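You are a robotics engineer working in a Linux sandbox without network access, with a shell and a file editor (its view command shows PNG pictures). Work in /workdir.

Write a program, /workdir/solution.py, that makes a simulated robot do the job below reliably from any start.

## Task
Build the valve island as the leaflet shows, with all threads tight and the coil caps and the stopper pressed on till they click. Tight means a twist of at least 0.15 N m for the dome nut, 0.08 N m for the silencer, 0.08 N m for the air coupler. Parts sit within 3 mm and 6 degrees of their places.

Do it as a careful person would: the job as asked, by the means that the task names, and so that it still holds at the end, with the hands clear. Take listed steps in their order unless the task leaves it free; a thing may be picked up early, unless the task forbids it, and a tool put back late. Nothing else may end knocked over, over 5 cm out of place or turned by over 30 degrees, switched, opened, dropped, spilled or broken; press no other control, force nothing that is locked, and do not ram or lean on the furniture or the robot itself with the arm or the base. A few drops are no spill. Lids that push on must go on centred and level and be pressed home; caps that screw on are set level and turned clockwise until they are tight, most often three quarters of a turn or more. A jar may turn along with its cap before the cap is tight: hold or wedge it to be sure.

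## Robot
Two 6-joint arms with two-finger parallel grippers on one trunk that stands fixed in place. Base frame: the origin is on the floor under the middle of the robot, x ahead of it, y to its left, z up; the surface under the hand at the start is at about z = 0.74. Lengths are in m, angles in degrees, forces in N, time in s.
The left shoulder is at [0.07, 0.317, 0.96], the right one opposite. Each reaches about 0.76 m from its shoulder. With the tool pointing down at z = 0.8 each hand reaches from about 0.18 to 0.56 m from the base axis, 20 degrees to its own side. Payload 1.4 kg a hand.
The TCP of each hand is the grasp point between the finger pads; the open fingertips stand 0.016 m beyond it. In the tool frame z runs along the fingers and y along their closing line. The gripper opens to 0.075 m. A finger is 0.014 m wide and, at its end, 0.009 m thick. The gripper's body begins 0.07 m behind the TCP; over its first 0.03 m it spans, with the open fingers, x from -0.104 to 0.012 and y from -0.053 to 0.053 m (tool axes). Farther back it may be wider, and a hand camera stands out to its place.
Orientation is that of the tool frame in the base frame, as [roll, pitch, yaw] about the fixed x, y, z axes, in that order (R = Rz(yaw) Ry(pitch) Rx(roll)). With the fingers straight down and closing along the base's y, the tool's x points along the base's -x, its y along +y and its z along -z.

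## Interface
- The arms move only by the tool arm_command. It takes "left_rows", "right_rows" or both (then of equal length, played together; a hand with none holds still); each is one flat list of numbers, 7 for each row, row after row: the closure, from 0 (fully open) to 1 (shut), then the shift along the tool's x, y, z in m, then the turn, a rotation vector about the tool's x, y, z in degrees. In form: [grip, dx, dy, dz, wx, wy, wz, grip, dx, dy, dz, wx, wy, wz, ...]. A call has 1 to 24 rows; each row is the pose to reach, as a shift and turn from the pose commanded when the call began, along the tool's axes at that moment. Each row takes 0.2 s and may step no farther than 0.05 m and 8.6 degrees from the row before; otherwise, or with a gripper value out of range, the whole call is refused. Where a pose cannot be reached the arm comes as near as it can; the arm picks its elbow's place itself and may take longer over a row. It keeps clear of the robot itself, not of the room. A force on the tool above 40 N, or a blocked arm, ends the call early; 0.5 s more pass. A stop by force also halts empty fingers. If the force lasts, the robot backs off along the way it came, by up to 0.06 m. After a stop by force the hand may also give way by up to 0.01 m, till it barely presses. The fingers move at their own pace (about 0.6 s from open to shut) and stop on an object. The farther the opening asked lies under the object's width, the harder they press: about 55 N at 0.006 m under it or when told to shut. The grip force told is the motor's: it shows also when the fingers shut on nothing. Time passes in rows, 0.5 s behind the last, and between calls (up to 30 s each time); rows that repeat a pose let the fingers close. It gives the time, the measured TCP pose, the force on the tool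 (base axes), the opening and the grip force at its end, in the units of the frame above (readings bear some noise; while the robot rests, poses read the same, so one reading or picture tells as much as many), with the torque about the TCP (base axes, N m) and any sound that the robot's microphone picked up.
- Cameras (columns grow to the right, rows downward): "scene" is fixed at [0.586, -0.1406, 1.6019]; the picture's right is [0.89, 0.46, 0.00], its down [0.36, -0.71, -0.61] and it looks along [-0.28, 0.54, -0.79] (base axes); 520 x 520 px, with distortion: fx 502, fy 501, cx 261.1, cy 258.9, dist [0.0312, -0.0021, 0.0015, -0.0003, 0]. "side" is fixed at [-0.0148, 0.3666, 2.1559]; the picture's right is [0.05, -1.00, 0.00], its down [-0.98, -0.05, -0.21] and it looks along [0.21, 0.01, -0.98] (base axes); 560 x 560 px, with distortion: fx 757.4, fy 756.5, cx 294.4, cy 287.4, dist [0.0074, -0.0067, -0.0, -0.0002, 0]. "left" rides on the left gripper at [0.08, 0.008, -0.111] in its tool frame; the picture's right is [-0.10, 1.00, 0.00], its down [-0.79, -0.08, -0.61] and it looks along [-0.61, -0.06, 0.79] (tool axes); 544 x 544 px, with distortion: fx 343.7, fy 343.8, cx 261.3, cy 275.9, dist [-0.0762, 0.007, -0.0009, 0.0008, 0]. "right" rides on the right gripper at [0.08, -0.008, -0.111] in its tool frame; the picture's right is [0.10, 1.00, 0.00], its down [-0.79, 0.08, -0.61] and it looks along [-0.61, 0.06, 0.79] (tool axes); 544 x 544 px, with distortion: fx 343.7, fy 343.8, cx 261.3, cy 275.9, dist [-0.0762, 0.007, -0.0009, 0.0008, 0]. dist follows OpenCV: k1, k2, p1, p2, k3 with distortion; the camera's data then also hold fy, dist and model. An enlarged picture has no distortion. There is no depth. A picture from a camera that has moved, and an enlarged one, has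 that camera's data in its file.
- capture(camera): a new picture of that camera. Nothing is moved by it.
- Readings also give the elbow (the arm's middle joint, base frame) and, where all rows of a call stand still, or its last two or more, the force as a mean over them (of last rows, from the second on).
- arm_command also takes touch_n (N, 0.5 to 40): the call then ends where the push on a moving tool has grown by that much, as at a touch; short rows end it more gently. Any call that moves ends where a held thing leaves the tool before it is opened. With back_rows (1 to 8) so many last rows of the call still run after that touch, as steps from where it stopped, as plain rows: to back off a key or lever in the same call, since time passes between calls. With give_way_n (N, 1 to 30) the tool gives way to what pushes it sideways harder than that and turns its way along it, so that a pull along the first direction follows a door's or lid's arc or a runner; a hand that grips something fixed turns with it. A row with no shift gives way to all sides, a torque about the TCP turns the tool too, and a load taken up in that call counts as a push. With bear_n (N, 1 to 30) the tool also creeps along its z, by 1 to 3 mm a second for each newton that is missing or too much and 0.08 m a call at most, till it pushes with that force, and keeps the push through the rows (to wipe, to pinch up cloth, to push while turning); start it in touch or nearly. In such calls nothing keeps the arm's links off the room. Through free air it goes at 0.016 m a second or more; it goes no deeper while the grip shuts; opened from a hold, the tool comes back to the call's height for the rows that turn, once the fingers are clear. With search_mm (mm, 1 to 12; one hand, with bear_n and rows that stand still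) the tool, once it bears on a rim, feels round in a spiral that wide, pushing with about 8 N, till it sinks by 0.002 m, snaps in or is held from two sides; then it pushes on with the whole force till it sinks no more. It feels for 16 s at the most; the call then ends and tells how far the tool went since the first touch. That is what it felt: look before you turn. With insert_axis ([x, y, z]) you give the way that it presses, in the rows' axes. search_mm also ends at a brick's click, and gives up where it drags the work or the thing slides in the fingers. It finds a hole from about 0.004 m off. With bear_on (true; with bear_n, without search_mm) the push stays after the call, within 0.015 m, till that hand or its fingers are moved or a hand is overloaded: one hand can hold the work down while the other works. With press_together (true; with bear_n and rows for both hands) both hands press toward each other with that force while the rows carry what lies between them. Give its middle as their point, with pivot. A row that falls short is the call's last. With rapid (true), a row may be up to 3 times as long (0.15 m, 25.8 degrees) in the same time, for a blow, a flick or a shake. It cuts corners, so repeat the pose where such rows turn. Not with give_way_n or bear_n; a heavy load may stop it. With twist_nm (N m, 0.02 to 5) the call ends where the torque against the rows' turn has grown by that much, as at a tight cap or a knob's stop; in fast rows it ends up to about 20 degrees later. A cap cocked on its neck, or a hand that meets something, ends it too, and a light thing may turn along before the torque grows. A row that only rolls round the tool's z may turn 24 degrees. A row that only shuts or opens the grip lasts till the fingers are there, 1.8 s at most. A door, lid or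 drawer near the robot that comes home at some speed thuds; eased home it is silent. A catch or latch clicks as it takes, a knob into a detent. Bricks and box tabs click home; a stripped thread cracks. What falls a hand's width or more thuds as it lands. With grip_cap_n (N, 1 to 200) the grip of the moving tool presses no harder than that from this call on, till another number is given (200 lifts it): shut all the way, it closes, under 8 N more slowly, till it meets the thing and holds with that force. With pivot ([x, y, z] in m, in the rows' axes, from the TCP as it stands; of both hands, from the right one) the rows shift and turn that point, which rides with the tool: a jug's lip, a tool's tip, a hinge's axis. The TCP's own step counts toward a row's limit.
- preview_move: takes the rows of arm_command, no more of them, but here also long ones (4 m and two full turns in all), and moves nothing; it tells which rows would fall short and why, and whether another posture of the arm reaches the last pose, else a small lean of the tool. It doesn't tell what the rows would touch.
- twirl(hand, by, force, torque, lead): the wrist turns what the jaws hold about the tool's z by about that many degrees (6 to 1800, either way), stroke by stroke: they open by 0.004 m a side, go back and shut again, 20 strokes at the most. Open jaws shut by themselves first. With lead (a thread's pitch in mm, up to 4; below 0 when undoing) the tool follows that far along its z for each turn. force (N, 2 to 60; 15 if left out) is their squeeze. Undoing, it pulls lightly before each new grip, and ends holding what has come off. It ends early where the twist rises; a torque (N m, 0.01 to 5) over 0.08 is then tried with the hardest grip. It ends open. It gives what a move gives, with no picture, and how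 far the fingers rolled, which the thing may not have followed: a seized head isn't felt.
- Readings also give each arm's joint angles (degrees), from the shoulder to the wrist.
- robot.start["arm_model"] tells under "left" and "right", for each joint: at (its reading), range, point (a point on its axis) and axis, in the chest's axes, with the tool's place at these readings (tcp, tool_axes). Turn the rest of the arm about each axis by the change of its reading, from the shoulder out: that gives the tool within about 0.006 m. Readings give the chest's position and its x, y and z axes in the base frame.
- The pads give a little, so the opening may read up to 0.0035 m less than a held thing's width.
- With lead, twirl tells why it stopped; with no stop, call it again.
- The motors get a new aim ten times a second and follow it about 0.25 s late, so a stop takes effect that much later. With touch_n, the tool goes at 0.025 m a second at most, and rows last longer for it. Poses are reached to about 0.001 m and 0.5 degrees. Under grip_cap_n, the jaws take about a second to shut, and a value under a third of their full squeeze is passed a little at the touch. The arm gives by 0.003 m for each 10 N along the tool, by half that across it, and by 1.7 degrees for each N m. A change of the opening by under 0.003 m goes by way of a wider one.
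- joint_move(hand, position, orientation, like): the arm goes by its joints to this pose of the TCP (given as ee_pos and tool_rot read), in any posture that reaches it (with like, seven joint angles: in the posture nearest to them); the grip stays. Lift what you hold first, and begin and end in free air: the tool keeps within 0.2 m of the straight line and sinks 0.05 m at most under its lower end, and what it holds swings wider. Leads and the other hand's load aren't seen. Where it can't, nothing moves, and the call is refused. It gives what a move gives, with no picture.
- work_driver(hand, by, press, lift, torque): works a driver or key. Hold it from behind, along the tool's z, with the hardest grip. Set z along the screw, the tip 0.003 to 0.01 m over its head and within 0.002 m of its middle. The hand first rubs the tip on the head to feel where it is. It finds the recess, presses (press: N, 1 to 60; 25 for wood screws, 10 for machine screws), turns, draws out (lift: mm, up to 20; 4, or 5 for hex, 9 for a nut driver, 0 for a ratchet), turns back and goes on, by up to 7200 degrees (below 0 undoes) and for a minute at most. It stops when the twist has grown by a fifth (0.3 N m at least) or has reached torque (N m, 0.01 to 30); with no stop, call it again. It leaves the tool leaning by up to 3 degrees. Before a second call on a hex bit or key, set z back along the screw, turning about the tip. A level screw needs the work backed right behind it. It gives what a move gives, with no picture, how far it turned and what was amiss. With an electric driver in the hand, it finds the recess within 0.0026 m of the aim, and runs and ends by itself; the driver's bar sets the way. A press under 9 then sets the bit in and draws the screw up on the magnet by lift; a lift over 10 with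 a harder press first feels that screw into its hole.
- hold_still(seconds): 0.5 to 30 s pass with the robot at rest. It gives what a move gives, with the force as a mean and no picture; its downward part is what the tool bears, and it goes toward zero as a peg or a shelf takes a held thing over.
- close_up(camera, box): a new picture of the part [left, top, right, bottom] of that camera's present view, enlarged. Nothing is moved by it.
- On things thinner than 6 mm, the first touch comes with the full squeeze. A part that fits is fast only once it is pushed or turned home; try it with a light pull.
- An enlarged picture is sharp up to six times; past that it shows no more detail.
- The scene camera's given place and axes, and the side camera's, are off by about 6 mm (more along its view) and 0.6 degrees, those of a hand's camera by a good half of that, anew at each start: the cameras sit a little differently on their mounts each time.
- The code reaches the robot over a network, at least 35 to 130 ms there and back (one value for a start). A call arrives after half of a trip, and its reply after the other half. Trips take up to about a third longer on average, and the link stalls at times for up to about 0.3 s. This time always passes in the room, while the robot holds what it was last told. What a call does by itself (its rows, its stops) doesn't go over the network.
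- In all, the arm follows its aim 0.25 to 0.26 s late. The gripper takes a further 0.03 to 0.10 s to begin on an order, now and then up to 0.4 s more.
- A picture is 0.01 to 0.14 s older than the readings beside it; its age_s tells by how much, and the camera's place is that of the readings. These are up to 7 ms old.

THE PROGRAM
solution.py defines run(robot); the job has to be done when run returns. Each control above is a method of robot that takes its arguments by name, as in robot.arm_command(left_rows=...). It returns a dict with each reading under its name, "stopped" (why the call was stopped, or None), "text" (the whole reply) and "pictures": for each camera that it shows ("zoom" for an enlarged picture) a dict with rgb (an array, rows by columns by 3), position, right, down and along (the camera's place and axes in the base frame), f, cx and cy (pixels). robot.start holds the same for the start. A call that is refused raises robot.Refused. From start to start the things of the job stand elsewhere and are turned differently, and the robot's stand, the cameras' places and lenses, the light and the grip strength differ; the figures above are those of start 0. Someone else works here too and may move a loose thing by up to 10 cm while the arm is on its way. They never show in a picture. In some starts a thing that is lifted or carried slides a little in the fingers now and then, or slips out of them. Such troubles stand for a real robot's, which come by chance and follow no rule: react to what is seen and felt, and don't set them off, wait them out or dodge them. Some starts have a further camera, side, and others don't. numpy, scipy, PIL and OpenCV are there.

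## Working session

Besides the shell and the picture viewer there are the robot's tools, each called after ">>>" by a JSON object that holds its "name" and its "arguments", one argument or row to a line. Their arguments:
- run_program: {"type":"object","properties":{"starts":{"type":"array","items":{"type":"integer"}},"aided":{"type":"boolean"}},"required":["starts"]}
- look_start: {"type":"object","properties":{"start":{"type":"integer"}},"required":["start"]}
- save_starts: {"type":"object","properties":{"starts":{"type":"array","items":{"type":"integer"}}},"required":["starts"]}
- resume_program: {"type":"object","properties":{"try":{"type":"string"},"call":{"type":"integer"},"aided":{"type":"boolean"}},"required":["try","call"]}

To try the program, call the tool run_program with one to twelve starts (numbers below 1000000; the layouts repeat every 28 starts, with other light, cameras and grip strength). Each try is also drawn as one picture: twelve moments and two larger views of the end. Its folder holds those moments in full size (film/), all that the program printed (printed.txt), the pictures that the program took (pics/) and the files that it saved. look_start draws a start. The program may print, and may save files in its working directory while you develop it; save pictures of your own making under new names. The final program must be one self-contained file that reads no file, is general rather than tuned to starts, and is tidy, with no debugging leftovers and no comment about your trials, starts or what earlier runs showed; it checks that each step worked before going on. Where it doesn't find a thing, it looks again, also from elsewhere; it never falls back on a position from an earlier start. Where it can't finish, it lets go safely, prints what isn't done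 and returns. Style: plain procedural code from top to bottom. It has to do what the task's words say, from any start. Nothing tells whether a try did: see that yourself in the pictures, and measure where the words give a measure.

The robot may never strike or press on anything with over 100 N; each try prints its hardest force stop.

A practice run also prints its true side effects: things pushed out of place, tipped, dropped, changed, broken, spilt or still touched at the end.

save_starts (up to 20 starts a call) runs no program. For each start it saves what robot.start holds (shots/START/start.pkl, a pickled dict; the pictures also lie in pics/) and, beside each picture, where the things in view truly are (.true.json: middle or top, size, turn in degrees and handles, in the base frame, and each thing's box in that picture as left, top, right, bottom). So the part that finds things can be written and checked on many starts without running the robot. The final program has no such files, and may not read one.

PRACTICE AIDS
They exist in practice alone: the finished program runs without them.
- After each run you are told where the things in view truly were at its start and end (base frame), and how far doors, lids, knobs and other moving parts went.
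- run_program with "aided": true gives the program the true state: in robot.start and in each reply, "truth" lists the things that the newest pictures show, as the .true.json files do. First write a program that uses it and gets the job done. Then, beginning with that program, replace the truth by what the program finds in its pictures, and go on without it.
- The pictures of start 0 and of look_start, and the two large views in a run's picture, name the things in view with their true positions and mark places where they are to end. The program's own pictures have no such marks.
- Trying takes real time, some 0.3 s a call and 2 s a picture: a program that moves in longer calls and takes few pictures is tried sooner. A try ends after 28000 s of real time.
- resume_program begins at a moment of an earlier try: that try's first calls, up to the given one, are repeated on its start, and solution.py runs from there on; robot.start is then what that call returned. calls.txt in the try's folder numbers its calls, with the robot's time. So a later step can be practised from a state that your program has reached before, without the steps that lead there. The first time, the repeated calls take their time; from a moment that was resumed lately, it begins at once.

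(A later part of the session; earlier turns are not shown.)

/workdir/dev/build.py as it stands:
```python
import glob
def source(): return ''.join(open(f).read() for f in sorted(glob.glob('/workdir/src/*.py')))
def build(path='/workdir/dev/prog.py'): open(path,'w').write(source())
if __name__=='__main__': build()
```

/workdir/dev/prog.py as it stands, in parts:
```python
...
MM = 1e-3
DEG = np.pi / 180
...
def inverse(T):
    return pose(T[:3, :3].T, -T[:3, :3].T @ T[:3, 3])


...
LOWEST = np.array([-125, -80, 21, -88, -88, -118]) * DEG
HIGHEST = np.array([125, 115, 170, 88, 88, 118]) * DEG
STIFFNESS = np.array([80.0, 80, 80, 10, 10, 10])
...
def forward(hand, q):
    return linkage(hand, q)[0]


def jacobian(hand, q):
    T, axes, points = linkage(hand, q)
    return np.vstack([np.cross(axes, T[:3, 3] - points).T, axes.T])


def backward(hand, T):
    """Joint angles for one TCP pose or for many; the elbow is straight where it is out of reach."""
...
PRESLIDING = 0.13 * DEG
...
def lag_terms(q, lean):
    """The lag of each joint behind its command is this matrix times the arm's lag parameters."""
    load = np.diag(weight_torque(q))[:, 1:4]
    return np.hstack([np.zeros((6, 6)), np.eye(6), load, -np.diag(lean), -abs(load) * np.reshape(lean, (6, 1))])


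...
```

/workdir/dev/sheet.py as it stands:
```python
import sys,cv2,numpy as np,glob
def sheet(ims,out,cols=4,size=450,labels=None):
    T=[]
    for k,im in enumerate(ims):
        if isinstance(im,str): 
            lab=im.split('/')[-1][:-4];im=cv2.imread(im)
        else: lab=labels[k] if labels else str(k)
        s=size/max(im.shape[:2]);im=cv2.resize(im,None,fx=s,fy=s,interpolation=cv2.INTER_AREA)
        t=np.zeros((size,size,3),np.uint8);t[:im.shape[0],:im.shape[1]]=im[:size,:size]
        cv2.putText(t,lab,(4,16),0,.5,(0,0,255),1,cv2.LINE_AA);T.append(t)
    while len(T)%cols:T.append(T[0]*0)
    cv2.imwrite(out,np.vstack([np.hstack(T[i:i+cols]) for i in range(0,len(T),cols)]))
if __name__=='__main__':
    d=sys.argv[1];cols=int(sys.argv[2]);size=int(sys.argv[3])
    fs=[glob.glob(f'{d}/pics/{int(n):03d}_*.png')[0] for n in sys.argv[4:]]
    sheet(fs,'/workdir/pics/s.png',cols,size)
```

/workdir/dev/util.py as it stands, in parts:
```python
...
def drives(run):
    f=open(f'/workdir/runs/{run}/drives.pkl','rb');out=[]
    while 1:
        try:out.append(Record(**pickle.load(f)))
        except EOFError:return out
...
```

```bash
cd /workdir; for s in 1 24 7 16; do echo == $s; grep -A200 'WORK nut' runs/026_start$s/log.txt | grep -E 'seat off|MISHAP|ENTERED' | cut -d']' -f2- | sed 's/  */ /g; s/\[ /[/g; s/ M .*//' | awk '/seat off/{if($5+0<10)print; next}{print}' | head -16; done; for s in 1 7 16 24; do echo == $s;  grep -E "turned [0-9]|more|back|CHECK nut|shut nut" runs/026_start$s/log.txt | cut -d']' -f2- | sed 's/  */ /g; s/\[ /[/g; s/man \[.*F/F/; s/site in.*//' | grep -B3 -A14 True | cut -c1-130| head -19; done
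```

```text
== 1
 seat off [-0.43 0.3 5.92] [0.21 0.59 0.18] F [1.2 0. 4.9]
 seat off [-0.36 0.27 6.19] [-0.1 0.05 -0.06] F [-0.3 -0.4 3.2]
 seat off [-0.24 0.2 6.47] [-0.09 0.09 0.12] F [1.2 -0.3 5.4]
 seat off [-0.21 -0.04 6.62] [0.2 0.3 -0.13] F [-1.4 -0.1 3.8]
 seat off [-0.06 -0.17 6.73] [0.07 0.32 0.21] F [0.9 0. 4.4]
 seat off [-0.07 -0.23 6.59] [0.15 0.25 -0.21] F [-0.3 0.9 4.1]
 seat off [-0.12 0.02 6.46] [0.04 0.53 -0.5 ] F [1.5 0.7 5. ]
 seat off [-0.14 0.03 6.55] [0.03 0.22 0.74] F [0.4 -0.3 3.7]
 seat off [-0.07 0.07 6.65] [-0.13 0. 0.51] F [0.8 1.3 4.9]
 seat off [-0.12 0.05 6.48] [0. -0.08 0.15] F [0.2 0.3 4.1]
 seat off [-0.12 -0.03 6.28] [0.26 -0.21 0.14] F [0. 0.4 4.2]
 seat off [-0.12 0.13 6.5 ] [0.13 0.2 -0.13] F [-1.2 0.2 3.2]
 MISHAP RuntimeError('the nut does not go onto its seat') in ['enter']
 seat off [-0.55 0.64 5.83] [0.21 0.49 -0.07] F [-0.5 -0.3 2. ]
 seat off [-0.44 0.59 6.28] [0.24 0.11 0.07] F [1.4 0.2 4.6]
 seat off [-0.38 0.73 6.46] [0.43 0.23 0.07] F [-1.2 0.2 3. ]
== 24
 seat off [0.53 -0.38 7.85] [0.25 -0.46 -0.5 ] F [1.2 0.9 8.6]
 seat off [0.23 -0.24 7.49] [0.17 -0.11 -0.16] F [-0.7 0.1 5.8]
 seat off [-0.1 -0.11 7.17] [-0.43 -0.75 -0.04] F [-0.6 0.8 6.6]
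 seat off [0. -0.16 7.11] [0.14 -0.2 -0.16] F [-0.3 0.9 4.4]
 seat off [0.1 -0.25 7.25] [0.16 0.02 -0.09] F [-0.3 -0.2 4.3]
 seat off [-0.06 -0.09 6.88] [0.22 -0.14 -0.27] F [0.4 0.4 5.7]
 seat off [-0.02 -0.21 7.1 ] [-0.06 0.1 -0.12] F [0. 0.1 6.8]
 seat off [0.03 -0.23 7.18] [-0.34 -0.22 0. ] F [-1.1 -0.6 5.1]
 seat off [-0.43 0.09 6.63] [-0.44 -1.27 0.06] F [-0.5 1.6 6.4]
 seat off [-0.38 0.09 6.51] [0.09 -0.39 0.07] F [0.8 1.1 8.6]
 seat off [-0.5 0.11 6.29] [-0.02 -0.02 0.05] F [-0.7 0.5 7. ]
 seat off [-0.53 0.13 6.14] [0.1 0.13 0.17] F [-0.3 0.5 5.3]
 MISHAP RuntimeError('the nut does not go onto its seat') in ['enter']
 seat off [-0.62 0.4 4.7 ] [0.58 0.83 -0.04] F [-0.7 -0.3 3.6]
 ENTERED nut tries 1 off [-0.25 0.15 5.27] [0.49 0.67 -0.03] F [-0.7 -0.3 3.6]
 MISHAP RuntimeError('the fingers missed the nut') in ['screw_in', 'grip_seated', 'shut_on']
== 7
 seat off [2.98 0.87 7.11] [0.68 0.34 -0.44] F [0.3 0.5 5.2]
 seat off [0.03 0.15 5.77] [0.56 0.84 0.13] F [0.3 0.4 3.7]
 seat off [0. 0.01 5.68] [0.35 0.88 0.23] F [1.2 1.2 5.8]
 seat off [0.29 -0.06 6.14] [0.62 0.68 0.29] F [-0.5 -0.5 3.4]
 seat off [0.17 -0. 5.95] [0.49 0.57 0.16] F [-0.3 0.5 3.7]
 seat off [0.09 0.06 5.76] [0.47 0.61 0.2 ] F [1.6 1.1 5.2]
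 seat off [0.06 0. 5.72] [0.38 0.7 0.25] F [0.7 0.5 4.4]
 seat off [0.06 0.07 5.82] [0.37 0.51 0.03] F [-0.3 -0.5 4.2]
 seat off [0.05 0.09 5.67] [0.19 0.59 0.11] F [1.3 1. 4. ]
 seat off [0.29 -0.08 5.85] [0.24 0.19 0.24] F [0. 0.7 5.3]
 seat off [0.04 0.04 5.62] [0.03 0.29 0.12] F [1.4 1. 4.2]
 seat off [0.04 0.09 5.66] [0.41 0.25 0.19] F [0.6 1.3 4.3]
 MISHAP RuntimeError('the nut does not go onto its seat') in ['enter']
 seat off [0.05 -0.25 6.06] [0.76 0.32 0.03] F [0.8 0.4 5.6]
 seat off [-0.01 -0.16 5.97] [1.18 0.27 0.06] F [1. -0.4 5.6]
 seat off [-0.01 -0.22 5.99] [0.71 0.39 -0.11] F [-0.1 -0.2 6.6]
== 16
 seat off [-0.23 0.11 5.22] [-0.08 -0.5 0.26] F [1.1 0.7 5.4]
 ENTERED nut tries 1 off [-0.1 0.03 5.43] [-0.11 -0.56 0.26] F [1.1 0.7 5.4]
 seat off [1.34 5.23 6.71] [0.84 0.06 -0.36] F [-1.6 -0.1 4. ]
 seat off [-0.42 0.97 5.24] [0.23 0.26 0.02] F [-1.2 -0.6 5.6]
 ENTERED nut tries 2 off [-0.2 0.16 5.75] [0.06 0.21 0.01] F [-1.2 -0.6 5.6]
== 1
 shut nut from 33.9 to 13.0 (10.0) 
 turned 120 total 1399 False off [0.91 -0.95 -2.31] [0.25 -0.78] F [2.6 0.7 0.8] M [0.01 -0.01 0.03] w 12.9
 shut nut from 33.9 to 12.9 (10.0) 
 turned 41 total 1440 True off [0.49 -1.23 -1.74] [-0.17 -0.55] F [0.2 1.1 -1. ] M [-0.06 -0.02 0. ] w 12.8
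 TRUE more 20 q6 11.6 w 12.8 [80.97 -11.22] z [67. 80.] yaw 84.0 tilt 0 F [1.18 0.36 1.71] M [0.04 0.05 0.05] toolz 79.9
 TRUE more 20 q6 10.3 w 12.8 [80.97 -11.22] z [67. 80.] yaw 83.0 tilt 0 F [2.64 0.71 4.48] M [0.05 0.06 0.08] toolz 79.5
 TRUE more 20 q6 9.0 w 12.8 [80.97 -11.22] z [67. 80.] yaw 82.0 tilt 0 F [2.27 -0.33 4.01] M [0.1 0.09 0.11] toolz 79.4
 TRUE more 20 q6 7.2 w 12.8 [80.97 -11.22] z [67. 80.] yaw 80.0 tilt 0 F [2.1 -0.16 4.69] M [0.09 0.06 0.16] toolz 79.4
 TRUE more 20 q6 5.2 w 12.8 [80.97 -11.22] z [67. 80.] yaw 78.0 tilt 0 F [1.57 -0.57 4.26] M [0.1 0.06 0.07] toolz 79.3
 TRUE more 55 q6 3.4 w 12.4 [80.97 -11.22] z [67. 80.] yaw 76.0 tilt 0 F [0.95 -0.64 2.55] M [0.1 0.1 0.13] toolz 79.3
 TRUE more 55 q6 1.5 w 12.4 [80.97 -11.22] z [67. 80.] yaw 74.0 tilt 0 F [0.81 -1.32 2.85] M [0.07 0.09 0.19] toolz 79.3
 TRUE more 55 q6 -0.3 w 12.4 [80.97 -11.22] z [67. 80.] yaw 72.0 tilt 0 F [0.97 -0.45 2.63] M [0.08 0.07 0.11] toolz 79.3
 TRUE more 55 q6 -2.0 w 12.4 [80.97 -11.22] z [67. 80.] yaw 70.0 tilt 0 F [0.65 -1.23 2.67] M [0.09 0.06 0.15] toolz 79.2
 TRUE more 55 q6 -3.6 w 12.4 [80.97 -11.22] z [67. 80.] yaw 68.0 tilt 0 F [0.74 -1.04 2.5 ] M [0.16 0.06 0.17] toolz 79.9
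 back q6 -2.8 M [-0.09 -0.06 -0.07]
 CHECK nut [-0.41 0.7 1.31] [0.43 0.6 5.57] manifold [-9.12 -5.5 -0.24]
== 7
 shut nut from 34.4 to 9.2 (10.0) 
 turned 180 total 2108 False off [-0.01 0.04 -0.67] [0.88 -1.83] F [1.8 -0.3 -3.8] M [-0.01 -0.04 0.06] w 9.2
 shut nut from 34.1 to 9.3 (10.0) 
 turned 34 total 2142 True off [-1.24 -0.6 -0.82] [-0.27 0.95] F [0.1 1.8 2.2] M [0.03 -0.03 -0.04] w 9.4
 TRUE more 20 q6 41.8 w 9.2 [80.47 -12.23] z [65. 78.] yaw 22.0 tilt 0 F [0.44 -0.14 0.32] M [0.02 -0.01 0.05] toolz 87.5
 TRUE more 20 q6 40.3 w 9.2 [80.47 -12.23] z [65. 78.] yaw 22.0 tilt 0 F [-1.1 -0.97 -4.24] M [0.08 0.04 0.14] toolz 87.9
 TRUE more 20 q6 38.9 w 9.2 [80.47 -12.23] z [65. 78.] yaw 22.0 tilt 0 F [-1.75 -1.41 -3.91] M [0.03 -0.03 0.15] toolz 87.7
 TRUE more 20 q6 37.2 w 9.3 [80.47 -12.23] z [65. 78.] yaw 22.0 tilt 0 F [-1.23 -1.72 -4.21] M [0.01 0.04 0.17] toolz 88.1
 TRUE more 20 q6 35.4 w 9.3 [80.47 -12.23] z [65. 78.] yaw 22.0 tilt 0 F [-1.16 -1.53 -3.63] M [0. 0.06 0.2 ] toolz 88.0
 TRUE more 55 q6 33.8 w 8.9 [80.47 -12.23] z [65. 78.] yaw 20.0 tilt 0 F [-1.11 -1.24 -4.28] M [-0.05 -0.01 0.21] toolz 87.6
 TRUE more 55 q6 32.2 w 8.9 [80.47 -12.23] z [65. 78.] yaw 18.0 tilt 0 F [-1.86 -1.15 -4.49] M [-0.05 0.06 0.23] toolz 87.7
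 TRUE more 55 q6 30.5 w 8.9 [80.47 -12.23] z [65. 78.] yaw 16.0 tilt 0 F [-1.96 -0.59 -4.05] M [-0.05 0.03 0.3 ] toolz 87.9
 TRUE more 55 q6 28.9 w 9.0 [80.47 -12.23] z [65. 78.] yaw 15.0 tilt 0 F [-1.22 -1.41 -4.02] M [-0.08 0.01 0.3 ] toolz 87.8
 TRUE more 55 q6 27.3 w 9.0 [80.47 -12.23] z [65. 78.] yaw 13.0 tilt 0 F [-1.7 -0.38 -3.91] M [-0.05 0.01 0.32] toolz 87.5
 back q6 27.9 M [-0.07 -0.02 0.1 ]
 CHECK nut [-0.4 0.29 -0.02] [1.02 0.58 4.7 ] manifold [-1.37 1.69 -0.92]
== 16
 shut nut from 34.0 to 13.0 (10.0) 
 turned 181 total 2290 False off [2.45 -2.44 -1.62] [-0.97 1.16] F [0.5 0.2 0.7] M [-0.05 -0.01 0.04] w 13.0
 shut nut from 34.2 to 10.7 (10.0) 
 turned 35 total 2325 True off [0.19 0.47 -0.96] [0.09 -0.29] F [0.2 1.4 2.8] M [-0.03 -0.01 0.03] w 9.6
 TRUE more 20 q6 46.5 w 9.5 [-80. -12.] z [65. 78.] yaw 111.0 tilt 0 F [0.9 0.62 1.83] M [0. -0.04 0.13] toolz 83.0
 TRUE more 20 q6 45.0 w 9.6 [-80. -12.] z [65. 78.] yaw 111.0 tilt 0 F [0.57 -0.52 -0.82] M [0.07 0.03 0.12] toolz 82.6
 TRUE more 20 q6 43.4 w 9.7 [-80. -12.] z [65. 78.] yaw 111.0 tilt 0 F [-1.03 -1.73 -5.18] M [-0.02 0.03 0.15] toolz 82.9
 TRUE more 20 q6 41.8 w 9.8 [-80. -12.] z [65. 78.] yaw 111.0 tilt 0 F [-1.15 -1.69 -4.68] M [-0.03 0.03 0.14] toolz 82.7
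 TRUE more 20 q6 40.1 w 9.9 [-80. -12.] z [65. 78.] yaw 111.0 tilt 0 F [-0.7 -1.47 -4.86] M [0. -0.02 0.15] toolz 82.9
 TRUE more 55 q6 38.5 w 9.3 [-80. -12.] z [65. 78.] yaw 109.0 tilt 0 F [-0.53 -1.63 -4.69] M [0.07 0.1 0.2 ] toolz 82.9
 TRUE more 55 q6 36.9 w 9.3 [-80. -12.] z [65. 78.] yaw 107.0 tilt 0 F [-0.76 -1.61 -4.72] M [0.06 0.07 0.22] toolz 83.0
 TRUE more 55 q6 35.2 w 9.3 [-80. -12.] z [65. 78.] yaw 105.0 tilt 0 F [-0.82 -1.91 -4.88] M [0.03 0.07 0.27] toolz 82.8
 TRUE more 55 q6 33.6 w 9.3 [-80. -12.] z [65. 78.] yaw 104.0 tilt 0 F [-1.16 -1.64 -4.63] M [-0.01 0.03 0.32] toolz 82.9
 TRUE more 55 q6 32.1 w 9.3 [-80. -12.] z [65. 78.] yaw 102.0 tilt 0 F [-1.59 -1.56 -4.67] M [0.01 0.04 0.29] toolz 82.7
 back q6 32.7 M [0.02 -0.05 0.06]
 CHECK nut [-0.23 0.18 0.01] [0.19 1.25 5.73] manifold [-3.08 -8.63 1.03]
 shut nut from 34.5 to 8.9 (10.0) 
 turned 100 total 100 False off [0.57 -0.78 5.02] [-0.14 0.54] F [-1.6 -1. 1.2] M [0.04 -0.02 0.04] w 8.9
--
== 24
 shut nut from 33.9 to 12.8 (10.0) 
 turned 180 total 2291 False off [1.15 0.71 -0.81] [-0.67 -0.47] F [1. 0.4 1.9] M [-0.05 0. 0.02] w 12.8
 shut nut from 34.1 to 10.2 (10.0) 
 turned 70 total 2361 True off [-1.94 -0.38 -1.25] [-0.1 1.11] F [0.9 1.2 2.2] M [-0.02 -0.01 -0.01] w 10.3
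 TRUE more 20 q6 14.7 w 10.2 [-80.44 -11.2 ] z [70. 83.] yaw -98.0 tilt 0 F [-1.31 0.11 -3.86] M [-0.03 -0.03 0.11] toolz 84.7
 TRUE more 20 q6 14.7 w 10.2 [79.64 -11.79] z [64. 77.] yaw -4.0 tilt 0 F [-1.31 0.11 -3.86] M [-0.03 -0.03 0.11] toolz 84.7
 TRUE more 20 q6 13.4 w 10.3 [-80.44 -11.2 ] z [70. 83.] yaw -98.0 tilt 0 F [-1.51 -0.39 -4.31] M [-0.02 -0.03 0.14] toolz 84.2
 TRUE more 20 q6 13.4 w 10.3 [79.64 -11.79] z [64. 77.] yaw -4.0 tilt 0 F [-1.51 -0.39 -4.31] M [-0.02 -0.03 0.14] toolz 84.2
 TRUE more 20 q6 11.5 w 10.2 [-80.44 -11.2 ] z [70. 83.] yaw -98.0 tilt 0 F [-1.17 -0.44 -4.57] M [-0.07 -0.02 0.14] toolz 84.6
 TRUE more 20 q6 11.5 w 10.2 [79.64 -11.79] z [64. 77.] yaw -5.0 tilt 0 F [-1.17 -0.44 -4.57] M [-0.07 -0.02 0.14] toolz 84.6
 TRUE more 20 q6 9.5 w 10.3 [-80.44 -11.2 ] z [70. 83.] yaw -98.0 tilt 0 F [-1.61 -0.27 -4.09] M [-0.06 -0.04 0.11] toolz 84.6
 TRUE more 20 q6 9.5 w 10.3 [79.64 -11.79] z [64. 77.] yaw -5.0 tilt 0 F [-1.61 -0.27 -4.09] M [-0.06 -0.04 0.11] toolz 84.6
 TRUE more 20 q6 7.8 w 10.3 [-80.44 -11.2 ] z [70. 83.] yaw -98.0 tilt 0 F [-1.51 0.63 -3.53] M [-0.08 -0.04 0.07] toolz 84.6
 TRUE more 20 q6 7.8 w 10.3 [79.64 -11.79] z [64. 77.] yaw -5.0 tilt 0 F [-1.51 0.63 -3.53] M [-0.08 -0.04 0.07] toolz 84.6
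 TRUE more 55 q6 6.2 w 9.9 [-80.44 -11.2 ] z [70. 83.] yaw -98.0 tilt 0 F [-1.35 0.79 -4.33] M [-0.13 -0.01 0.14] toolz 84.7
 TRUE more 55 q6 6.2 w 9.9 [79.64 -11.79] z [64. 77.] yaw -7.0 tilt 0 F [-1.35 0.79 -4.33] M [-0.13 -0.01 0.14] toolz 84.7
 TRUE more 55 q6 4.6 w 9.9 [-80.44 -11.2 ] z [70. 83.] yaw -98.0 tilt 0 F [-1.53 0.8 -4.67] M [-0.17 0.03 0.15] toolz 84.7
 TRUE more 55 q6 4.6 w 9.9 [79.64 -11.79] z [64. 77.] yaw -9.0 tilt 0 F [-1.53 0.8 -4.67] M [-0.17 0.03 0.15] toolz 84.7
```

```bash
cd /workdir; grep -A75 'ENTERED nut' runs/026_start24/log.txt | head -75 | cut -d']' -f2- | sed 's/  */ /g; s/\[ /[/g' | grep -E "drive|shut|stroke|measure" | cut -c1-150 | head -52; grep -A12 'WORK nut' runs/026_start7/log.txt | head -0;  grep -A90 'WORK nut' runs/026_start7/log.txt | grep 'seat off' | head -8 | cut -d']' -f2- | cut -c1-90
```

```text
 drive left 20 {'twist_nm': 0.1} err [0.18 -1.7 -0.69] dq [-0.26 0.23 -0.16 0.22 -0.07 0.23] F [0.5 -0.5 3. ] Mz 0.01 w 9.5 z 87.7 
 drive left 4 err [3.5 1.49 7.61] dq [0.07 0.36 -2.43 2.5 0. 0.19] F [0.2 -0.2 -0.9] Mz -0.01 w 26.5 z 120.3 
 stroke left angle 180 tilt 0 manifold [-1.19 1.8 1.6 ]
 drive left 30 err [2.1 5.83 4.15] dq [0.59 0.19 -1.35 0.71 0.05 -0.83] F [-1. -0.1 0.9] Mz 0.01 w 34.3 z 106.0 
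 measure 103 work OK q 0.82 sup 220 strain 0.7 moved [-1.1 -1.17 -0.19] [-0.02 0.09 -0.09]
 drive left 6 err [-4.7 -4.09 -8.47] dq [-0.1 0.14 2.17 -2.1 -0.04 0.04] F [0.3 0.4 0.2] Mz 0.01 w 34.3 z 76.1 T
 shut nut from 34.3 to 20.6 (10.0) site in tool [-2.06 -5.89 5.63]
 MISHAP RuntimeError('the fingers missed the nut') in ['screw_in', 'grip_seated', 'shut_on']
 drive left 4 err [-0.98 -1.86 -0.79] dq [-0.11 -0.09 0.34 -0.04 -0.12 0.04] F [0.2 0.8 -1. ] Mz 0.00 w 31.2 z 108.6 
 drive left 9 err [-0.65 0.26 -3.1 ] dq [0.2 -0.1 0.8 -0.8 0.1 0.7] F [0.2 0. -0.9] Mz 0.01 w 31.2 z 262.2 
 drive left 15 err [0.57 -3.81 -1.47] dq [-0.6 0.06 0.33 -0.17 -0.04 -0.07] F [0.8 -0.2 1.3] Mz 0.00 w 25.1 z 77.1 T
 measure 104 nut FAIL q 0.14 sup 26 strain -1.0 moved [0. 0. 0.] [0. 0. 0.]
 drive left 32 err [-1.12 4.12 -0.73] dq [0.47 -0.45 0.9 -0.44 0.01 -0.43] F [0.4 -1.6 0.5] Mz 0.04 w 34.2 z 53.8 T
 measure 105 nut OK q 0.78 sup 77 strain 1.8 moved [4.81 -0.19 1.13] [-0.12 -1.95 0.13]
 drive left 6 err [0.24 0.2 0.62] dq [-0.01 -0.19 0.11 -0. 0.09 -0.38] F [0.4 -1.1 0. ] Mz 0.01 w 34.2 z 33.1 T
 measure 106 nut OK q 0.78 sup 81 strain 2.6 moved [-0.59 -1.12 -0.44] [-0.22 -0.42 -0.44]
 drive left 5 err [1.34 -0.08 2.51] dq [0.27 -0.42 -0.26 0.57 -0.21 -0.25] F [-0.9 0. 1.2] Mz 0.01 w 34.2 z 22.8 
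 drive left 3 err [1.31 0.5 1. ] dq [0.14 -0.22 0.04 -0.03 0.15 -0.27] F [0.5 0. 0.5] Mz -0.04 w 34.2 z 21.3 T
 shut nut from 34.2 to 9.3 (10.0) site in tool [-0.79 -1.17 14.96]
 drive left 4 err [-2.71 0.83 0.09] dq [-0.29 -0.51 0.71 -0.2 0.11 -0.04] F [0.6 0.2 -0.7] Mz -0.05 w 9.3 z 56.1 
 measure 107 nut OK q 0.82 sup 48 strain 0.9 moved [0.63 -0.06 0.28] [0.05 -0.42 0.16]
 drive left 26 err [0.75 -1.84 -1.71] dq [-0.32 0.45 -0.15 -0.15 0.03 0.39] F [0.5 -0.1 0.8] Mz 0.06 w 9.3 z 112.2 T
 measure 108 work OK q 0.61 sup 394 strain 5.5 moved [3.17 -1.22 -1.02] [-0.26 -0.28 0.12]
 measure 109 work OK q 0.52 sup 367 strain 30.1 moved [-0.06 0.34 0.08] [-0.04 -0.18 0.38]
 measure 110 nut OK q 0.80 sup 79 strain 0.4 moved [0.11 0. -0.15] [0.03 -0.57 0.03]
 drive left 5 err [0.82 -1.75 0.86] dq [-0.34 -0.19 -0. -0.09 0.08 0.4 ] F [0.1 -0.6 0.4] Mz 0.03 w 9.3 z 101.8 T
 measure 111 work OK q 0.56 sup 373 strain 6.3 moved [0.56 -0.77 -0.4 ] [-0.14 -0.05 -0.23]
 measure 112 nut OK q 0.68 sup 75 strain 0.2 moved [-0.03 0.01 0.12] [0.02 -0.35 0.06]
 drive left 5 err [-0.05 0.67 4. ] dq [0.25 -0.65 -0.15 0.62 -0.24 -0.19] F [0.6 0.1 5. ] Mz 0.01 w 9.3 z 89.9 
 measure 113 work OK q 0.57 sup 369 strain 1.9 moved [-0.54 -0.13 -0.23] [-0.1 0.03 -0.15]
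 measure 114 nut OK q 0.78 sup 78 strain 1.2 moved [-0.01 0.01 -0.02] [-0.02 -0.89 0.05]
 drive left 20 {'twist_nm': 0.1} err [-0.58 -1.66 0.46] dq [-0.04 -0.36 0.22 -0.09 -0.54 -0.13] F [0.8 -0.6 1.3] Mz -0.03 w 9.2 z 90.1 
 drive left 4 err [0.95 -0.07 6.89] dq [0.12 -0.31 -1.44 2.08 -0.16 -0.24] F [0. -0.3 -1.1] Mz 0.03 w 26.2 z 122.0 
 stroke left angle 180 tilt 0 manifold [-1.07 1.89 1.72]
 drive left 30 err [-1.78 0.02 -5.7 ] dq [0.04 0.23 1.26 -1.69 -0.04 -0.17] F [-0.2 -0.4 0.7] Mz 0.03 w 34.1 z 96.3 T
 measure 115 work OK q 0.72 sup 489 strain 0.6 moved [1.1 -1.31 -0.09] [-0.02 -0.06 0. ]
 drive left 5 err [0.07 -0.15 -2.03] dq [-0.2 0.03 0.47 -0.79 0.31 0.24] F [0.4 -0.5 1. ] Mz 0.00 w 34.1 z 82.4 T
 shut nut from 34.1 to 13.2 (10.0) site in tool [-0.02 0.09 11.9 ]
 drive left 27 {'twist_nm': 0.1} err [-0.44 -1.85 -0.72] dq [-0. 1.33 -1.72 2.04 -0.65 0.08] F [2.1 1.6 -4.1] Mz 0.05 w 13.1 z 82.2 
 drive left 3 err [5.02 -0.81 12.31] dq [0.07 -0.38 -2.71 3.02 0.02 0.08] F [-0.5 0.2 -1.3] Mz -0.03 w 30.2 z 119.4 
 stroke left angle 180 tilt 0 manifold [-0.21 0.74 1.72]
   seat off [ 0.94  1.26 29.93] [-0.21  2.75 -0.01] F [ 0.1 -0.5 -0.3] M [0.03 0.03 0.05] 
   seat off [-0.09  0.56 16.64] [-0.21  1.32  0.18] F [-0.2 -0.4  0.3] M [0.01 0.03 0.  ] 
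   seat off [2.98 0.87 7.11] [ 0.68  0.34 -0.44] F [0.3 0.5 5.2] M [ 0.    0.05 -0.01] w 9
   seat off [ 2.27  1.79 14.18] [-0.06  0.93 -0.22] F [-0.2 -0.8  0.7] M [0.05 0.01 0.03] 
   seat off [0.03 0.15 5.77] [0.56 0.84 0.13] F [0.3 0.4 3.7] M [-0.02  0.05  0.03] w 9.2
   seat off [ 0.2   0.2  14.59] [-0.26  1.14 -0.04] F [-0.4 -1.2  0.1] M [-0.03 -0.03  0.0
   seat off [0.   0.01 5.68] [0.35 0.88 0.23] F [1.2 1.2 5.8] M [0.03 0.05 0.  ] w 9.2
   seat off [ 3.03 -3.96 11.13] [-0.84  0.8  -0.18] F [0.5 0.7 0.4] M [0.02 0.04 0.03] w 9
```

```bash
cd /workdir; grep -n -B1 -A22 "twist_nm" runs/026_start24/log.txt | grep drive | sed -n 7,12p | cut -c1-60; awk '/^[0-9]+ [a-z_]+ \{/{p=($1>=211&&$1<=216)} p' runs/026_start24/texts.txt | grep -v "^right\|^chest\|^ *$" | cut -c1-200 | head -70; cat dev/lag1.py | head -50
```

```text
307-[279 410/497/82]   drive left 15  err [ 0.57 -3.81 -1.47
339:[302 452/542/87]   drive left 20 {'twist_nm': 0.1} err [
345-[306 456/547/87]   drive left 4  err [ 0.95 -0.07  6.89]
347-[308 465/552/87]   drive left 30  err [-1.78  0.02 -5.7 
349-[310 468/555/88]   drive left 5  err [ 0.07 -0.15 -2.03]
353:[314 478/567/88]   drive left 27 {'twist_nm': 0.1} err [
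211 close_up {'camera': 'left', 'box': [156.99910095143002, 144.57800378865642, 364.7294570123828, 352.3083598496092]} 
212 arm_command {'left_rows': 5} 
 clock: 328.4
left_ee_pos: [0.3495, 0.4514, 0.8296]
left_tool_rot: [-178.5, 8.1, -118.3]
left_ft_force: [-0.7, 0.5, 7.0]
left_moment: [0.01, 0.07, 0.03]
left_gripper_width: 0.009
left_gripper_force: 28.7
left_joint angles: [-30.0, 21.4, 0.0, 113.8, 37.1, 92.9, 31.4]
left_elbow: [0.1618, 0.3552, 1.2063]
left joints allow a turn about the tool's z of: [160.0, -90.0]
213 close_up {'camera': 'left', 'box': [156.97234461347574, 144.53724072060186, 364.7352136029727, 352.3001097100988]} 
214 arm_command {'left_rows': 3} 
 clock: 329.9
left_ee_pos: [0.3507, 0.4502, 0.8419]
left_tool_rot: [-178.2, 8.2, -118.2]
left_ft_force: [0.4, -0.7, -0.2]
left_moment: [0.06, 0.0, -0.01]
left_gripper_width: 0.009
left_gripper_force: 29.2
left_joint angles: [-30.0, 19.7, 0.0, 113.1, 39.2, 92.8, 31.4]
left_elbow: [0.155, 0.3561, 1.2102]
left joints allow a turn about the tool's z of: [160.0, -90.0]
215 arm_command {'left_rows': 7} 
 clock: 332.0
left_ee_pos: [0.3495, 0.4491, 0.8395]
left_tool_rot: [-179.2, 8.5, -118.0]
left_ft_force: [0.2, -0.2, 0.5]
left_moment: [-0.02, 0.0, 0.02]
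left_gripper_width: 0.009
left_gripper_force: 28.7
left_joint angles: [-29.5, 20.2, 0.0, 113.0, 39.1, 93.8, 32.1]
left_elbow: [0.1569, 0.3538, 1.2084]
left joints allow a turn about the tool's z of: [160.0, -80.0]
216 close_up {'camera': 'left', 'box': [156.89309328300368, 143.99679582371493, 364.7040143905179, 351.80771693122915]} 
from util import *
def pre(d):
    q,lean=d.q0,d.lean0
    for r,push in d.rows:
        step=r-q;q,lean=r,np.clip(lean+step/PRESLIDING,-1,1)
    c=q-lag_terms(q,lean)@d.lag0
    if push.any():c=c+jacobian(d.hand,q).T@push/STIFFNESS
    return forward(d.hand,np.clip(c,LOWEST-[0,0,6*DEG,0,0,0],HIGHEST))
DATA=[]
for run in [os.path.basename(d) for d in sorted(glob.glob('/workdir/runs/02[0-3]_*')+glob.glob('/workdir/runs/015*'))]:
    D=drives(run)
    for d in D:
        d.goal=pre(d);d.delta=inverse(d.aim0)@d.goal;d.Ji=np.linalg.pinv(jacobian(d.hand,d.q1),0.01)
    DATA.append(D)
def replay(P):
    errs=[]
    for D in DATA:
        arms={}
        for d in D:
            hand=d.hand
            if hand not in arms:arms[hand]=Record(aim=d.aim0,lag=LAG_USUAL.copy(),doubt=np.diag(LAG_DOUBT)**2,lean=np.zeros(6),run=np.zeros(6),last=d.aim0)
            a=arms[hand]
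            if not np.allclose(a.last,d.aim0):a.aim=d.aim0;a.doubt[:6,:6]+=AIM_LOST;a.lean=np.zeros(6)
            a.last=d.aim1
            q,lean,run=d.q0,a.lean,a.run*P['acc']
            for r,push in d.rows:
                step=r-q;run=np.where(step*lean>=0,run,0)+abs(step);q,lean=r,np.clip(lean+step/PRESLIDING,-1,1)
            goal=a.aim@d.delta;carry=np.eye(len(a.lag));carry[:3,3:6]=np.cross((goal-a.aim)[:3,3],np.eye(3));a.doubt=carry@a.doubt@carry.T
            dist=norm((goal-a.aim)[:3,3]);a.aim=goal;travel=norm(q-d.q0)
            if np.allclose(d.aim1,forward(hand,d.q1),atol=1e-7):a.aim=d.aim1;a.doubt[:6,:6]+=AIM_LOST;a.lean=np.zeros(6);a.run=np.zeros(6);continue
            if d.extra>1.15:a.doubt[:3,:3]+=np.eye(3)*(P['t0']*MM+min(P['t1']*dist,.01))**2
            a.doubt+=np.diag(np.r_[np.full(3,P['an']*MM),np.zeros(3),np.full(6,P['pn']*DEG*np.sqrt(travel+.02)),np.zeros(12)])**2
            free=d.opt.get('free',True) and not d.opt.get('twist_nm') and not push.any()
            command=backward(hand,a.aim);friction=-lag_terms(d.q1,np.ones(6))[:,15:]@a.lag[15:]
            A=lag_terms(d.q1,lean);A[:,:6]=d.Ji;gap=d.q1-command-A@a.lag
            if len(d.rows)<=7 and norm(d.F)<2.2 and d.opt.get('free',True) and not d.opt and (forward(hand,q)-forward(hand,d.q0))[2,3]<0 and dist<.035:errs.append(np.r_[(jacobian(hand,d.q1)@gap)[:3]/MM,gap*lean/DEG,getattr(a,"n",0),(a.lean*lean).min(),d.extra>1.15,d.load>0,norm((goal[:3,3]-shoulder(hand))[:2]),getattr(a,"T",0),np.arccos(-goal[2,2])/DEG])
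            a.n=len(d.rows);a.T=d.extra>1.15;free=free and d.F[2]<P['F']
            noise=d.Ji@np.diag(np.r_[.5*MM,.5*MM,.75*MM,[.15*DEG]*3]*P['cn'])**2@d.Ji.T+np.diag(P['jn']*DEG+friction*np.exp(-run/(P['re']*DEG)))**2
            if free and gap@np.linalg.solve(A@a.doubt@A.T+noise,gap)>P['out']:
                free=(abs(d.q1-command-lag_terms(d.q1,np.zeros(6))@a.lag)>friction+.5*DEG).any();a.doubt[:3,:3]+=AIM_LOST[:3,:3]*free
            if free:
                gain=a.doubt@A.T@np.linalg.inv(A@a.doubt@A.T+noise);a.lag=a.lag+gain@gap;a.doubt=a.doubt-gain@A@a.doubt
                a.aim=pose(shift(a.lag[:6])[:3,:3]@a.aim[:3,:3],a.aim[:3,3]+a.lag[:3]);a.lag[:6]=0
            bias=lag_terms(d.q1,np.zeros(6))@a.lag;felt=np.clip((backward(hand,a.aim)+bias-d.q1)/np.maximum(friction,.1*DEG),-1,1)
            a.lean=np.where(run>P['tr']*DEG,lean,felt) if free else felt;a.run=run*free
    return np.array(errs)
def score(P):
    e=replay(P);return np.minimum(norm(e[:,:2]),3).mean(),len(e),1.48*np.median(abs(e[:,:3]),0),(norm(e[:,:2])>2).mean()
if __name__=='__main__':
    P=dict(acc=0,t0=10,t1=0,an=.2,pn=.12,F=99,cn=0,jn=.13,re=.7,out=30,tr=1.5);print('old',score(P))
```

```bash
cd /workdir; sed -n 333,356p runs/026_start24/log.txt | cut -c1-175; awk '/^[0-9]+ [a-z_]+ \{/{p=($1>=299&&$1<=310)} p' runs/026_start24/texts.txt | grep -v "^right\|^chest\|^ *$\|elbow\|allow\|moment\|gripper_f\|capture\|close_up" | cut -c1-200 | head -70
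```

```text
[300 447/535/87]   measure 114 nut OK q 0.78 sup 78 strain 1.2 moved [-0.01  0.01 -0.02] [-0.02 -0.89  0.05]
[300 447/535/87]   seat off [-0.16  0.17  5.17] [1.04 0.11 0.3 ] F [0.6 0.1 5. ] M [ 0.04 -0.01  0.01] w 9.3
[300 447/535/87] ENTERED nut tries 1 off [-0.09  0.03  5.39] [1.01 0.07 0.29] F [0.6 0.1 5. ] M [ 0.04 -0.01  0.01] w 9.3
[301 447/536/87]  TRUE entered [-79.23 -12.62] z [70. 83.] yaw -98.0 tilt 0 man [0.362, 0.357] -89.0 F [0.6 0.1 5. ] M [ 0.04 -0.01  0.01] toolz 90.2
[301 447/536/87]  TRUE entered [ 80.81 -11.41] z [71. 84.] yaw -178.0 tilt 0 man [0.362, 0.357] -89.0 F [0.6 0.1 5. ] M [ 0.04 -0.01  0.01] toolz 90.2
[301 447/536/87] 
[302 452/542/87]   drive left 20 {'twist_nm': 0.1} err [-0.58 -1.66  0.46] dq [-0.04 -0.36  0.22 -0.09 -0.54 -0.13] F [ 0.8 -0.6  1.3] Mz -0.03 w 9.2 z 90.1 
[302 452/542/87]  turned 130 total 130 False off [ 2.56 -1.82  5.38] [ 1.48 -1.75] F [ 0.8 -0.6  1.3] M [-0.05 -0.05 -0.03] w 9.2
[303 452/544/87]  TRUE turned [-79.23 -12.62] z [70. 83.] yaw -98.0 tilt 0 man [0.362, 0.357] -89.0 F [ 0.8 -0.6  1.3] M [-0.05 -0.05 -0.03] toolz 90.1
[303 452/544/87]  TRUE turned [ 80.81 -11.41] z [70. 83.] yaw 52.0 tilt 0 man [0.362, 0.357] -89.0 F [ 0.8 -0.6  1.3] M [-0.05 -0.05 -0.03] toolz 90.1
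[305 454/546/87]  TRUE fingers [-79.23 -12.62] z [70. 83.] yaw -98.0 tilt 0 man [0.362, 0.357] -89.0 F [ 0.9   0.07 -0.12] M [-0.01 -0.02 -0.02] toolz 90.5
[305 454/546/87]  TRUE fingers [ 80.81 -11.41] z [70. 83.] yaw 52.0 tilt 0 man [0.362, 0.357] -89.0 F [ 0.9   0.07 -0.12] M [-0.01 -0.02 -0.02] toolz 90.5
[306 456/547/87]   drive left 4  err [ 0.95 -0.07  6.89] dq [ 0.12 -0.31 -1.44  2.08 -0.16 -0.24] F [ 0.  -0.3 -1.1] Mz 0.03 w 26.2 z 122.0 
[306 456/547/87]  stroke left angle 180 tilt 0 manifold [-1.07  1.89  1.72]
[308 465/552/87]   drive left 30  err [-1.78  0.02 -5.7 ] dq [ 0.04  0.23  1.26 -1.69 -0.04 -0.17] F [-0.2 -0.4  0.7] Mz 0.03 w 34.1 z 96.3 T
[309 465/553/88]   measure 115 work OK q 0.72 sup 489 strain 0.6 moved [ 1.1  -1.31 -0.09] [-0.02 -0.06  0.  ]
[310 468/555/88]   drive left 5  err [ 0.07 -0.15 -2.03] dq [-0.2   0.03  0.47 -0.79  0.31  0.24] F [ 0.4 -0.5  1. ] Mz 0.00 w 34.1 z 82.4 T
[312 470/557/88]  TRUE fingers [-79.23 -12.62] z [70. 83.] yaw -98.0 tilt 0 man [0.362, 0.357] -89.0 F [-0.58 -0.31  0.77] M [ 0.05 -0.06 -0.01] toolz 82.6
[312 470/557/88]  TRUE fingers [ 80.81 -11.41] z [70. 83.] yaw 52.0 tilt 0 man [0.362, 0.357] -89.0 F [-0.58 -0.31  0.77] M [ 0.05 -0.06 -0.01] toolz 82.6
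[312 470/557/88]   shut nut from 34.1 to 13.2 (10.0) site in tool [-0.02  0.09 11.9 ]
[314 478/567/88]   drive left 27 {'twist_nm': 0.1} err [-0.44 -1.85 -0.72] dq [-0.    1.33 -1.72  2.04 -0.65  0.08] F [ 2.1  1.6 -4.1] Mz 0.05 w 13.1 z 82.2 
[314 478/567/88]  turned 180 total 310 False off [ 2.08 -1.14 -0.42] [ 0.38 -2.81] F [ 2.1  1.6 -4.1] M [-0.01  0.01  0.05] w 13.1
[315 478/569/88]  TRUE turned [-79.23 -12.62] z [70. 83.] yaw -98.0 tilt 0 man [0.362, 0.357] -89.0 F [ 2.1  1.6 -4.1] M [-0.01  0.01  0.05] toolz 82.2
[315 478/569/88]  TRUE turned [ 80.81 -11.41] z [70. 83.] yaw -126.0 tilt 0 man [0.362, 0.357] -89.0 F [ 2.1  1.6 -4.1] M [-0.01  0.01  0.05] toolz 82.2
299 arm_command {'left_rows': 5} 
 clock: 446.8
left_ee_pos: [0.3525, 0.2773, 0.829]
left_tool_rot: [-178.0, 1.0, -148.3]
left_ft_force: [0.6, 0.1, 5.0]
left_gripper_width: 0.0093
left_joint angles: [-0.7, 20.0, 0.0, 116.8, 41.3, 88.8, 31.2]
302 arm_command {'left_rows': 21, 'twist_nm': 0.1} 
 clock: 452.3
left_ee_pos: [0.3516, 0.2724, 0.8336]
left_tool_rot: [177.6, -0.6, 81.6]
left_ft_force: [0.8, -0.6, 1.3]
left_gripper_width: 0.0092
left_joint angles: [14.3, 12.7, 0.0, 126.2, 38.6, 90.7, -84.1]
304 arm_command {'left_rows': 1} 
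 clock: 454.5
left_ee_pos: [0.3475, 0.2753, 0.8323]
left_tool_rot: [178.7, -0.7, 81.5]
left_ft_force: [0.0, 0.1, -0.9]
left_mean force: [0.9, 0.07, -0.12]
left_gripper_width: 0.0262
left_joint angles: [14.3, 12.7, 0.0, 126.2, 39.9, 90.9, -84.1]
306 arm_command {'left_rows': 4} 
 clock: 456.1
left_ee_pos: [0.3544, 0.2728, 0.8657]
left_tool_rot: [177.7, -0.3, 81.8]
left_ft_force: [0.0, -0.3, -1.1]
left_gripper_width: 0.0262
left_joint angles: [14.1, 9.2, 0.0, 121.8, 46.8, 90.5, -84.3]
307 arm_command {'left_rows': 24} 
 clock: 461.8
left_ee_pos: [0.3541, 0.2779, 0.8593]
left_tool_rot: [-177.6, 4.0, -103.1]
left_ft_force: [-1.0, -0.3, 0.4]
left_gripper_width: 0.0341
left_joint angles: [-2.0, 10.2, 0.0, 121.1, 45.3, 93.2, 74.7]
308 arm_command {'left_rows': 7} 
 clock: 464.9
left_ee_pos: [0.3536, 0.2795, 0.8373]
left_tool_rot: [-177.2, 2.4, -97.9]
left_ft_force: [-0.2, -0.4, 0.7]
left_gripper_width: 0.0341
left_joint angles: [-3.5, 12.1, 0.0, 125.0, 39.6, 91.7, 78.5]
310 arm_command {'left_rows': 5} 
 clock: 467.9
left_ee_pos: [0.3529, 0.2783, 0.8232]
left_tool_rot: [-176.9, 1.2, -97.9]
left_ft_force: [0.4, -0.5, 1.0]
left_gripper_width: 0.0341
left_joint angles: [-4.0, 14.2, 0.0, 126.4, 36.1, 90.5, 78.1]
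```

```bash
cd /workdir; cat > dev/t.py <<'EOF'
import sys;sys.path.insert(0,'/workdir/dev')
from util import *
def pre(d):
    q,lean=d.q0,d.lean0
    for r,push in d.rows:
        step=r-q;q,lean=r,np.clip(lean+step/PRESLIDING,-1,1)
    c=q-lag_terms(q,lean)@d.lag0
    if push.any():c=c+jacobian(d.hand,q).T@push/STIFFNESS
    return forward(d.hand,np.clip(c,LOWEST-[0,0,6*DEG,0,0,0],HIGHEST)),lean
run=sys.argv[1];D=[d for d in drives(run) if d.hand==sys.argv[2]];a,b=int(sys.argv[3]),int(sys.argv[4])
D=[d for d in D if a<=d.t1+80<=b]
aim=D[0].aim0;lag=D[0].lag0
for d in D:
    goal,lean=pre(d);aim=aim@inverse(d.aim0)@goal
    c=backward(d.hand,aim);q=c+lag_terms(c,lean)@lag
    e=(forward(d.hand,d.q1)-forward(d.hand,q))[:3,3]/MM
    print('%4.0f n%2d'%(d.t1+80,len(d.rows)),'tw' if 'twist_nm' in d.opt else '  ','L' if d.load else ' ','dz %4.0f'%((forward(d.hand,d.q1)-forward(d.hand,d.q0))[2,3]/MM),'raw',e,'dq',(d.q1-q)/DEG,'Fz %.1f'%d.F[2],'x %.2f'%d.extra,'learned',(d.aim1-aim)[:3,3]/MM)
EOF
OMP_NUM_THREADS=1 python dev/t.py 026_start24 left 425 590 | sed 's/  */ /g; s/\[ /[/g'
```

```text
 428 n 4 dz 36 raw [-2.73 0.84 0.1 ] dq [-0.29 -0.51 0.71 -0.2 0.11 -0.04] Fz -0.7 x 0.76 learned [-1.19 0.97 -0.51]
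 436 n26 L dz 54 raw [-0.64 -1.05 -1.73] dq [-0.19 0.23 0.16 -0.18 0.03 0.24] Fz 0.8 x 1.40 learned [-0.05 -0.92 -1.86]
 439 n 5 L dz -11 raw [0.28 -2.8 -0.77] dq [-0.52 0. 0.17 -0.32 0.09 0.6 ] Fz 0.4 x 1.71 learned [0.05 -2.56 -1.55]
 440 n 5 L dz -12 raw [0.07 -1.93 3.01] dq [-0.22 -0.51 -0.09 0.41 -0.21 0.32] Fz 5.0 x 0.68 learned [0.05 -2.56 -1.55]
 445 n20 tw L dz 3 raw [2.92 -3.47 2.86] dq [-0.55 -0.47 -0.17 -0.32 0.05 0.4 ] Fz 1.3 x 0.97 learned [0.05 -2.56 -1.55]
 449 n 4 dz 33 raw [0.73 -2.52 5.82] dq [-0.39 -0.09 -1.43 1.87 -0.09 0.3 ] Fz -1.1 x 0.78 learned [1.86 -2.23 6.13]
 458 n30 dz -27 raw [-0.9 -2.35 0.39] dq [-0.44 -0.22 0.18 0.07 -0. 0.34] Fz 0.7 x 1.70 learned [-0.11 -2.22 1.48]
 460 n 5 dz -14 raw [-0.61 -2.5 -0.83] dq [-0.65 -0.18 0.42 -0.38 0.33 0.64] Fz 1.0 x 1.56 learned [-0.71 -2.87 -0.4 ]
 470 n27 tw dz 1 raw [2.66 -3.79 2.35] dq [-0.61 1.01 -2.02 1.88 0.02 0.62] Fz -4.1 x 0.60 learned [-0.71 -2.87 -0.4 ]
 473 n 3 dz 31 raw [4.22 -3.26 12.01] dq [-0.52 -0.34 -2.67 2.98 0.17 0.62] Fz -1.3 x 0.77 learned [3.96 -4.01 11.63]
 481 n30 dz -20 raw [3.36 -3.83 11.02] dq [-0.83 -0.85 -1.94 2.79 0.11 0.98] Fz 0.4 x 0.80 learned [3.73 -4.47 11.33]
 483 n 5 dz -17 raw [4.73 -3.52 11.46] dq [-0.88 -1.02 -1.97 2.78 0.24 0.94] Fz 0.9 x 0.87 learned [3.81 -4.31 10.95]
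 493 n27 tw dz 0 raw [8.32 -5.17 13.61] dq [-1.03 -1.28 -2.08 1.99 0.76 0.96] Fz 1.1 x 0.60 learned [3.81 -4.31 10.95]
 496 n 4 dz 24 raw [-0.2 -3.42 5.63] dq [-0.74 -0.42 -1.01 1.67 0.14 0.62] Fz -1.7 x 0.68 learned [1.61 -3.48 7.3 ]
 505 n32 dz -7 raw [0.14 -2.58 1.15] dq [-0.59 -0.29 0.04 0.14 0.19 0.75] Fz 0.3 x 1.50 learned [0.41 -2.98 2.16]
 507 n 5 dz -14 raw [-1.21 -2.49 0.22] dq [-0.56 -0.31 0.31 0. 0.19 0.59] Fz 0.6 x 0.82 learned [-0.32 -2.91 1.76]
 516 n27 tw dz 1 raw [2.89 -2.23 3.93] dq [-0.62 -0.43 -0.42 0.19 0.57 0.35] Fz 1.3 x 0.60 learned [-0.32 -2.91 1.76]
 520 n 4 dz 31 raw [1.72 -2.87 6.55] dq [-0.58 -0.33 -1.29 1.56 0.21 0.54] Fz -1.0 x 0.78 learned [-0.26 -3.47 3.33]
 529 n32 dz -16 raw [-0.48 -2.25 0.22] dq [-0.46 -0.15 0.12 0.04 0.06 0.5 ] Fz 2.1 x 1.60 learned [-0.92 -3.08 0.82]
 531 n 5 dz -17 raw [-1.49 -2.08 -2. ] dq [-0.32 0.09 0.47 -0.38 -0.08 0.54] Fz 0.6 x 1.51 learned [-1.58 -2.88 -1. ]
 543 n27 tw dz 1 raw [1.68 -2.55 1.98] dq [-0.24 1.05 -2.04 2.26 -0.3 -0.08] Fz -4.0 x 0.60 learned [-1.58 -2.88 -1. ]
 547 n 4 dz 30 raw [4.69 -3.12 10.9 ] dq [-0.32 -0.21 -2.59 2.7 -0.09 0.54] Fz -0.6 x 0.78 learned [3.84 -3.62 10.61]
 556 n30 dz -28 raw [-0.58 -0.7 0.88] dq [-0.12 -0.11 -0.11 0.3 -0.04 -0.33] Fz 0.6 x 1.80 learned [-0.47 -0.32 1.19]
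 558 n 4 dz -10 raw [0.42 -1.07 -1.82] dq [-0.21 0.59 -0.27 0.03 0.01 0.24] Fz 0.2 x 1.56 learned [1.09 -0.7 -0.51]
 569 n27 tw dz 1 raw [5.87 -1.18 1.98] dq [-0.18 1.1 -1.91 1.07 0.42 0.19] Fz -0.2 x 0.60 learned [1.09 -0.7 -0.51]
 572 n 4 dz 30 raw [7.59 -2.21 5.58] dq [-0.18 0.94 -2.57 1.68 0.21 -0.18] Fz -0.2 x 0.77 learned [4.69 -2.85 4.05]
 582 n32 dz -15 raw [-1.31 -1.18 2.01] dq [-0.18 -0.14 -0.36 0.92 -0.08 -0.09] Fz 1.3 x 1.90 learned [-0.61 -2.52 3.31]
 585 n 6 dz -18 raw [0. -2.27 -0.27] dq [-0.61 -0.04 0.07 -0.1 0.31 0.3 ] Fz 0.1 x 1.54 learned [-1.16 -4.02 0.66]
```

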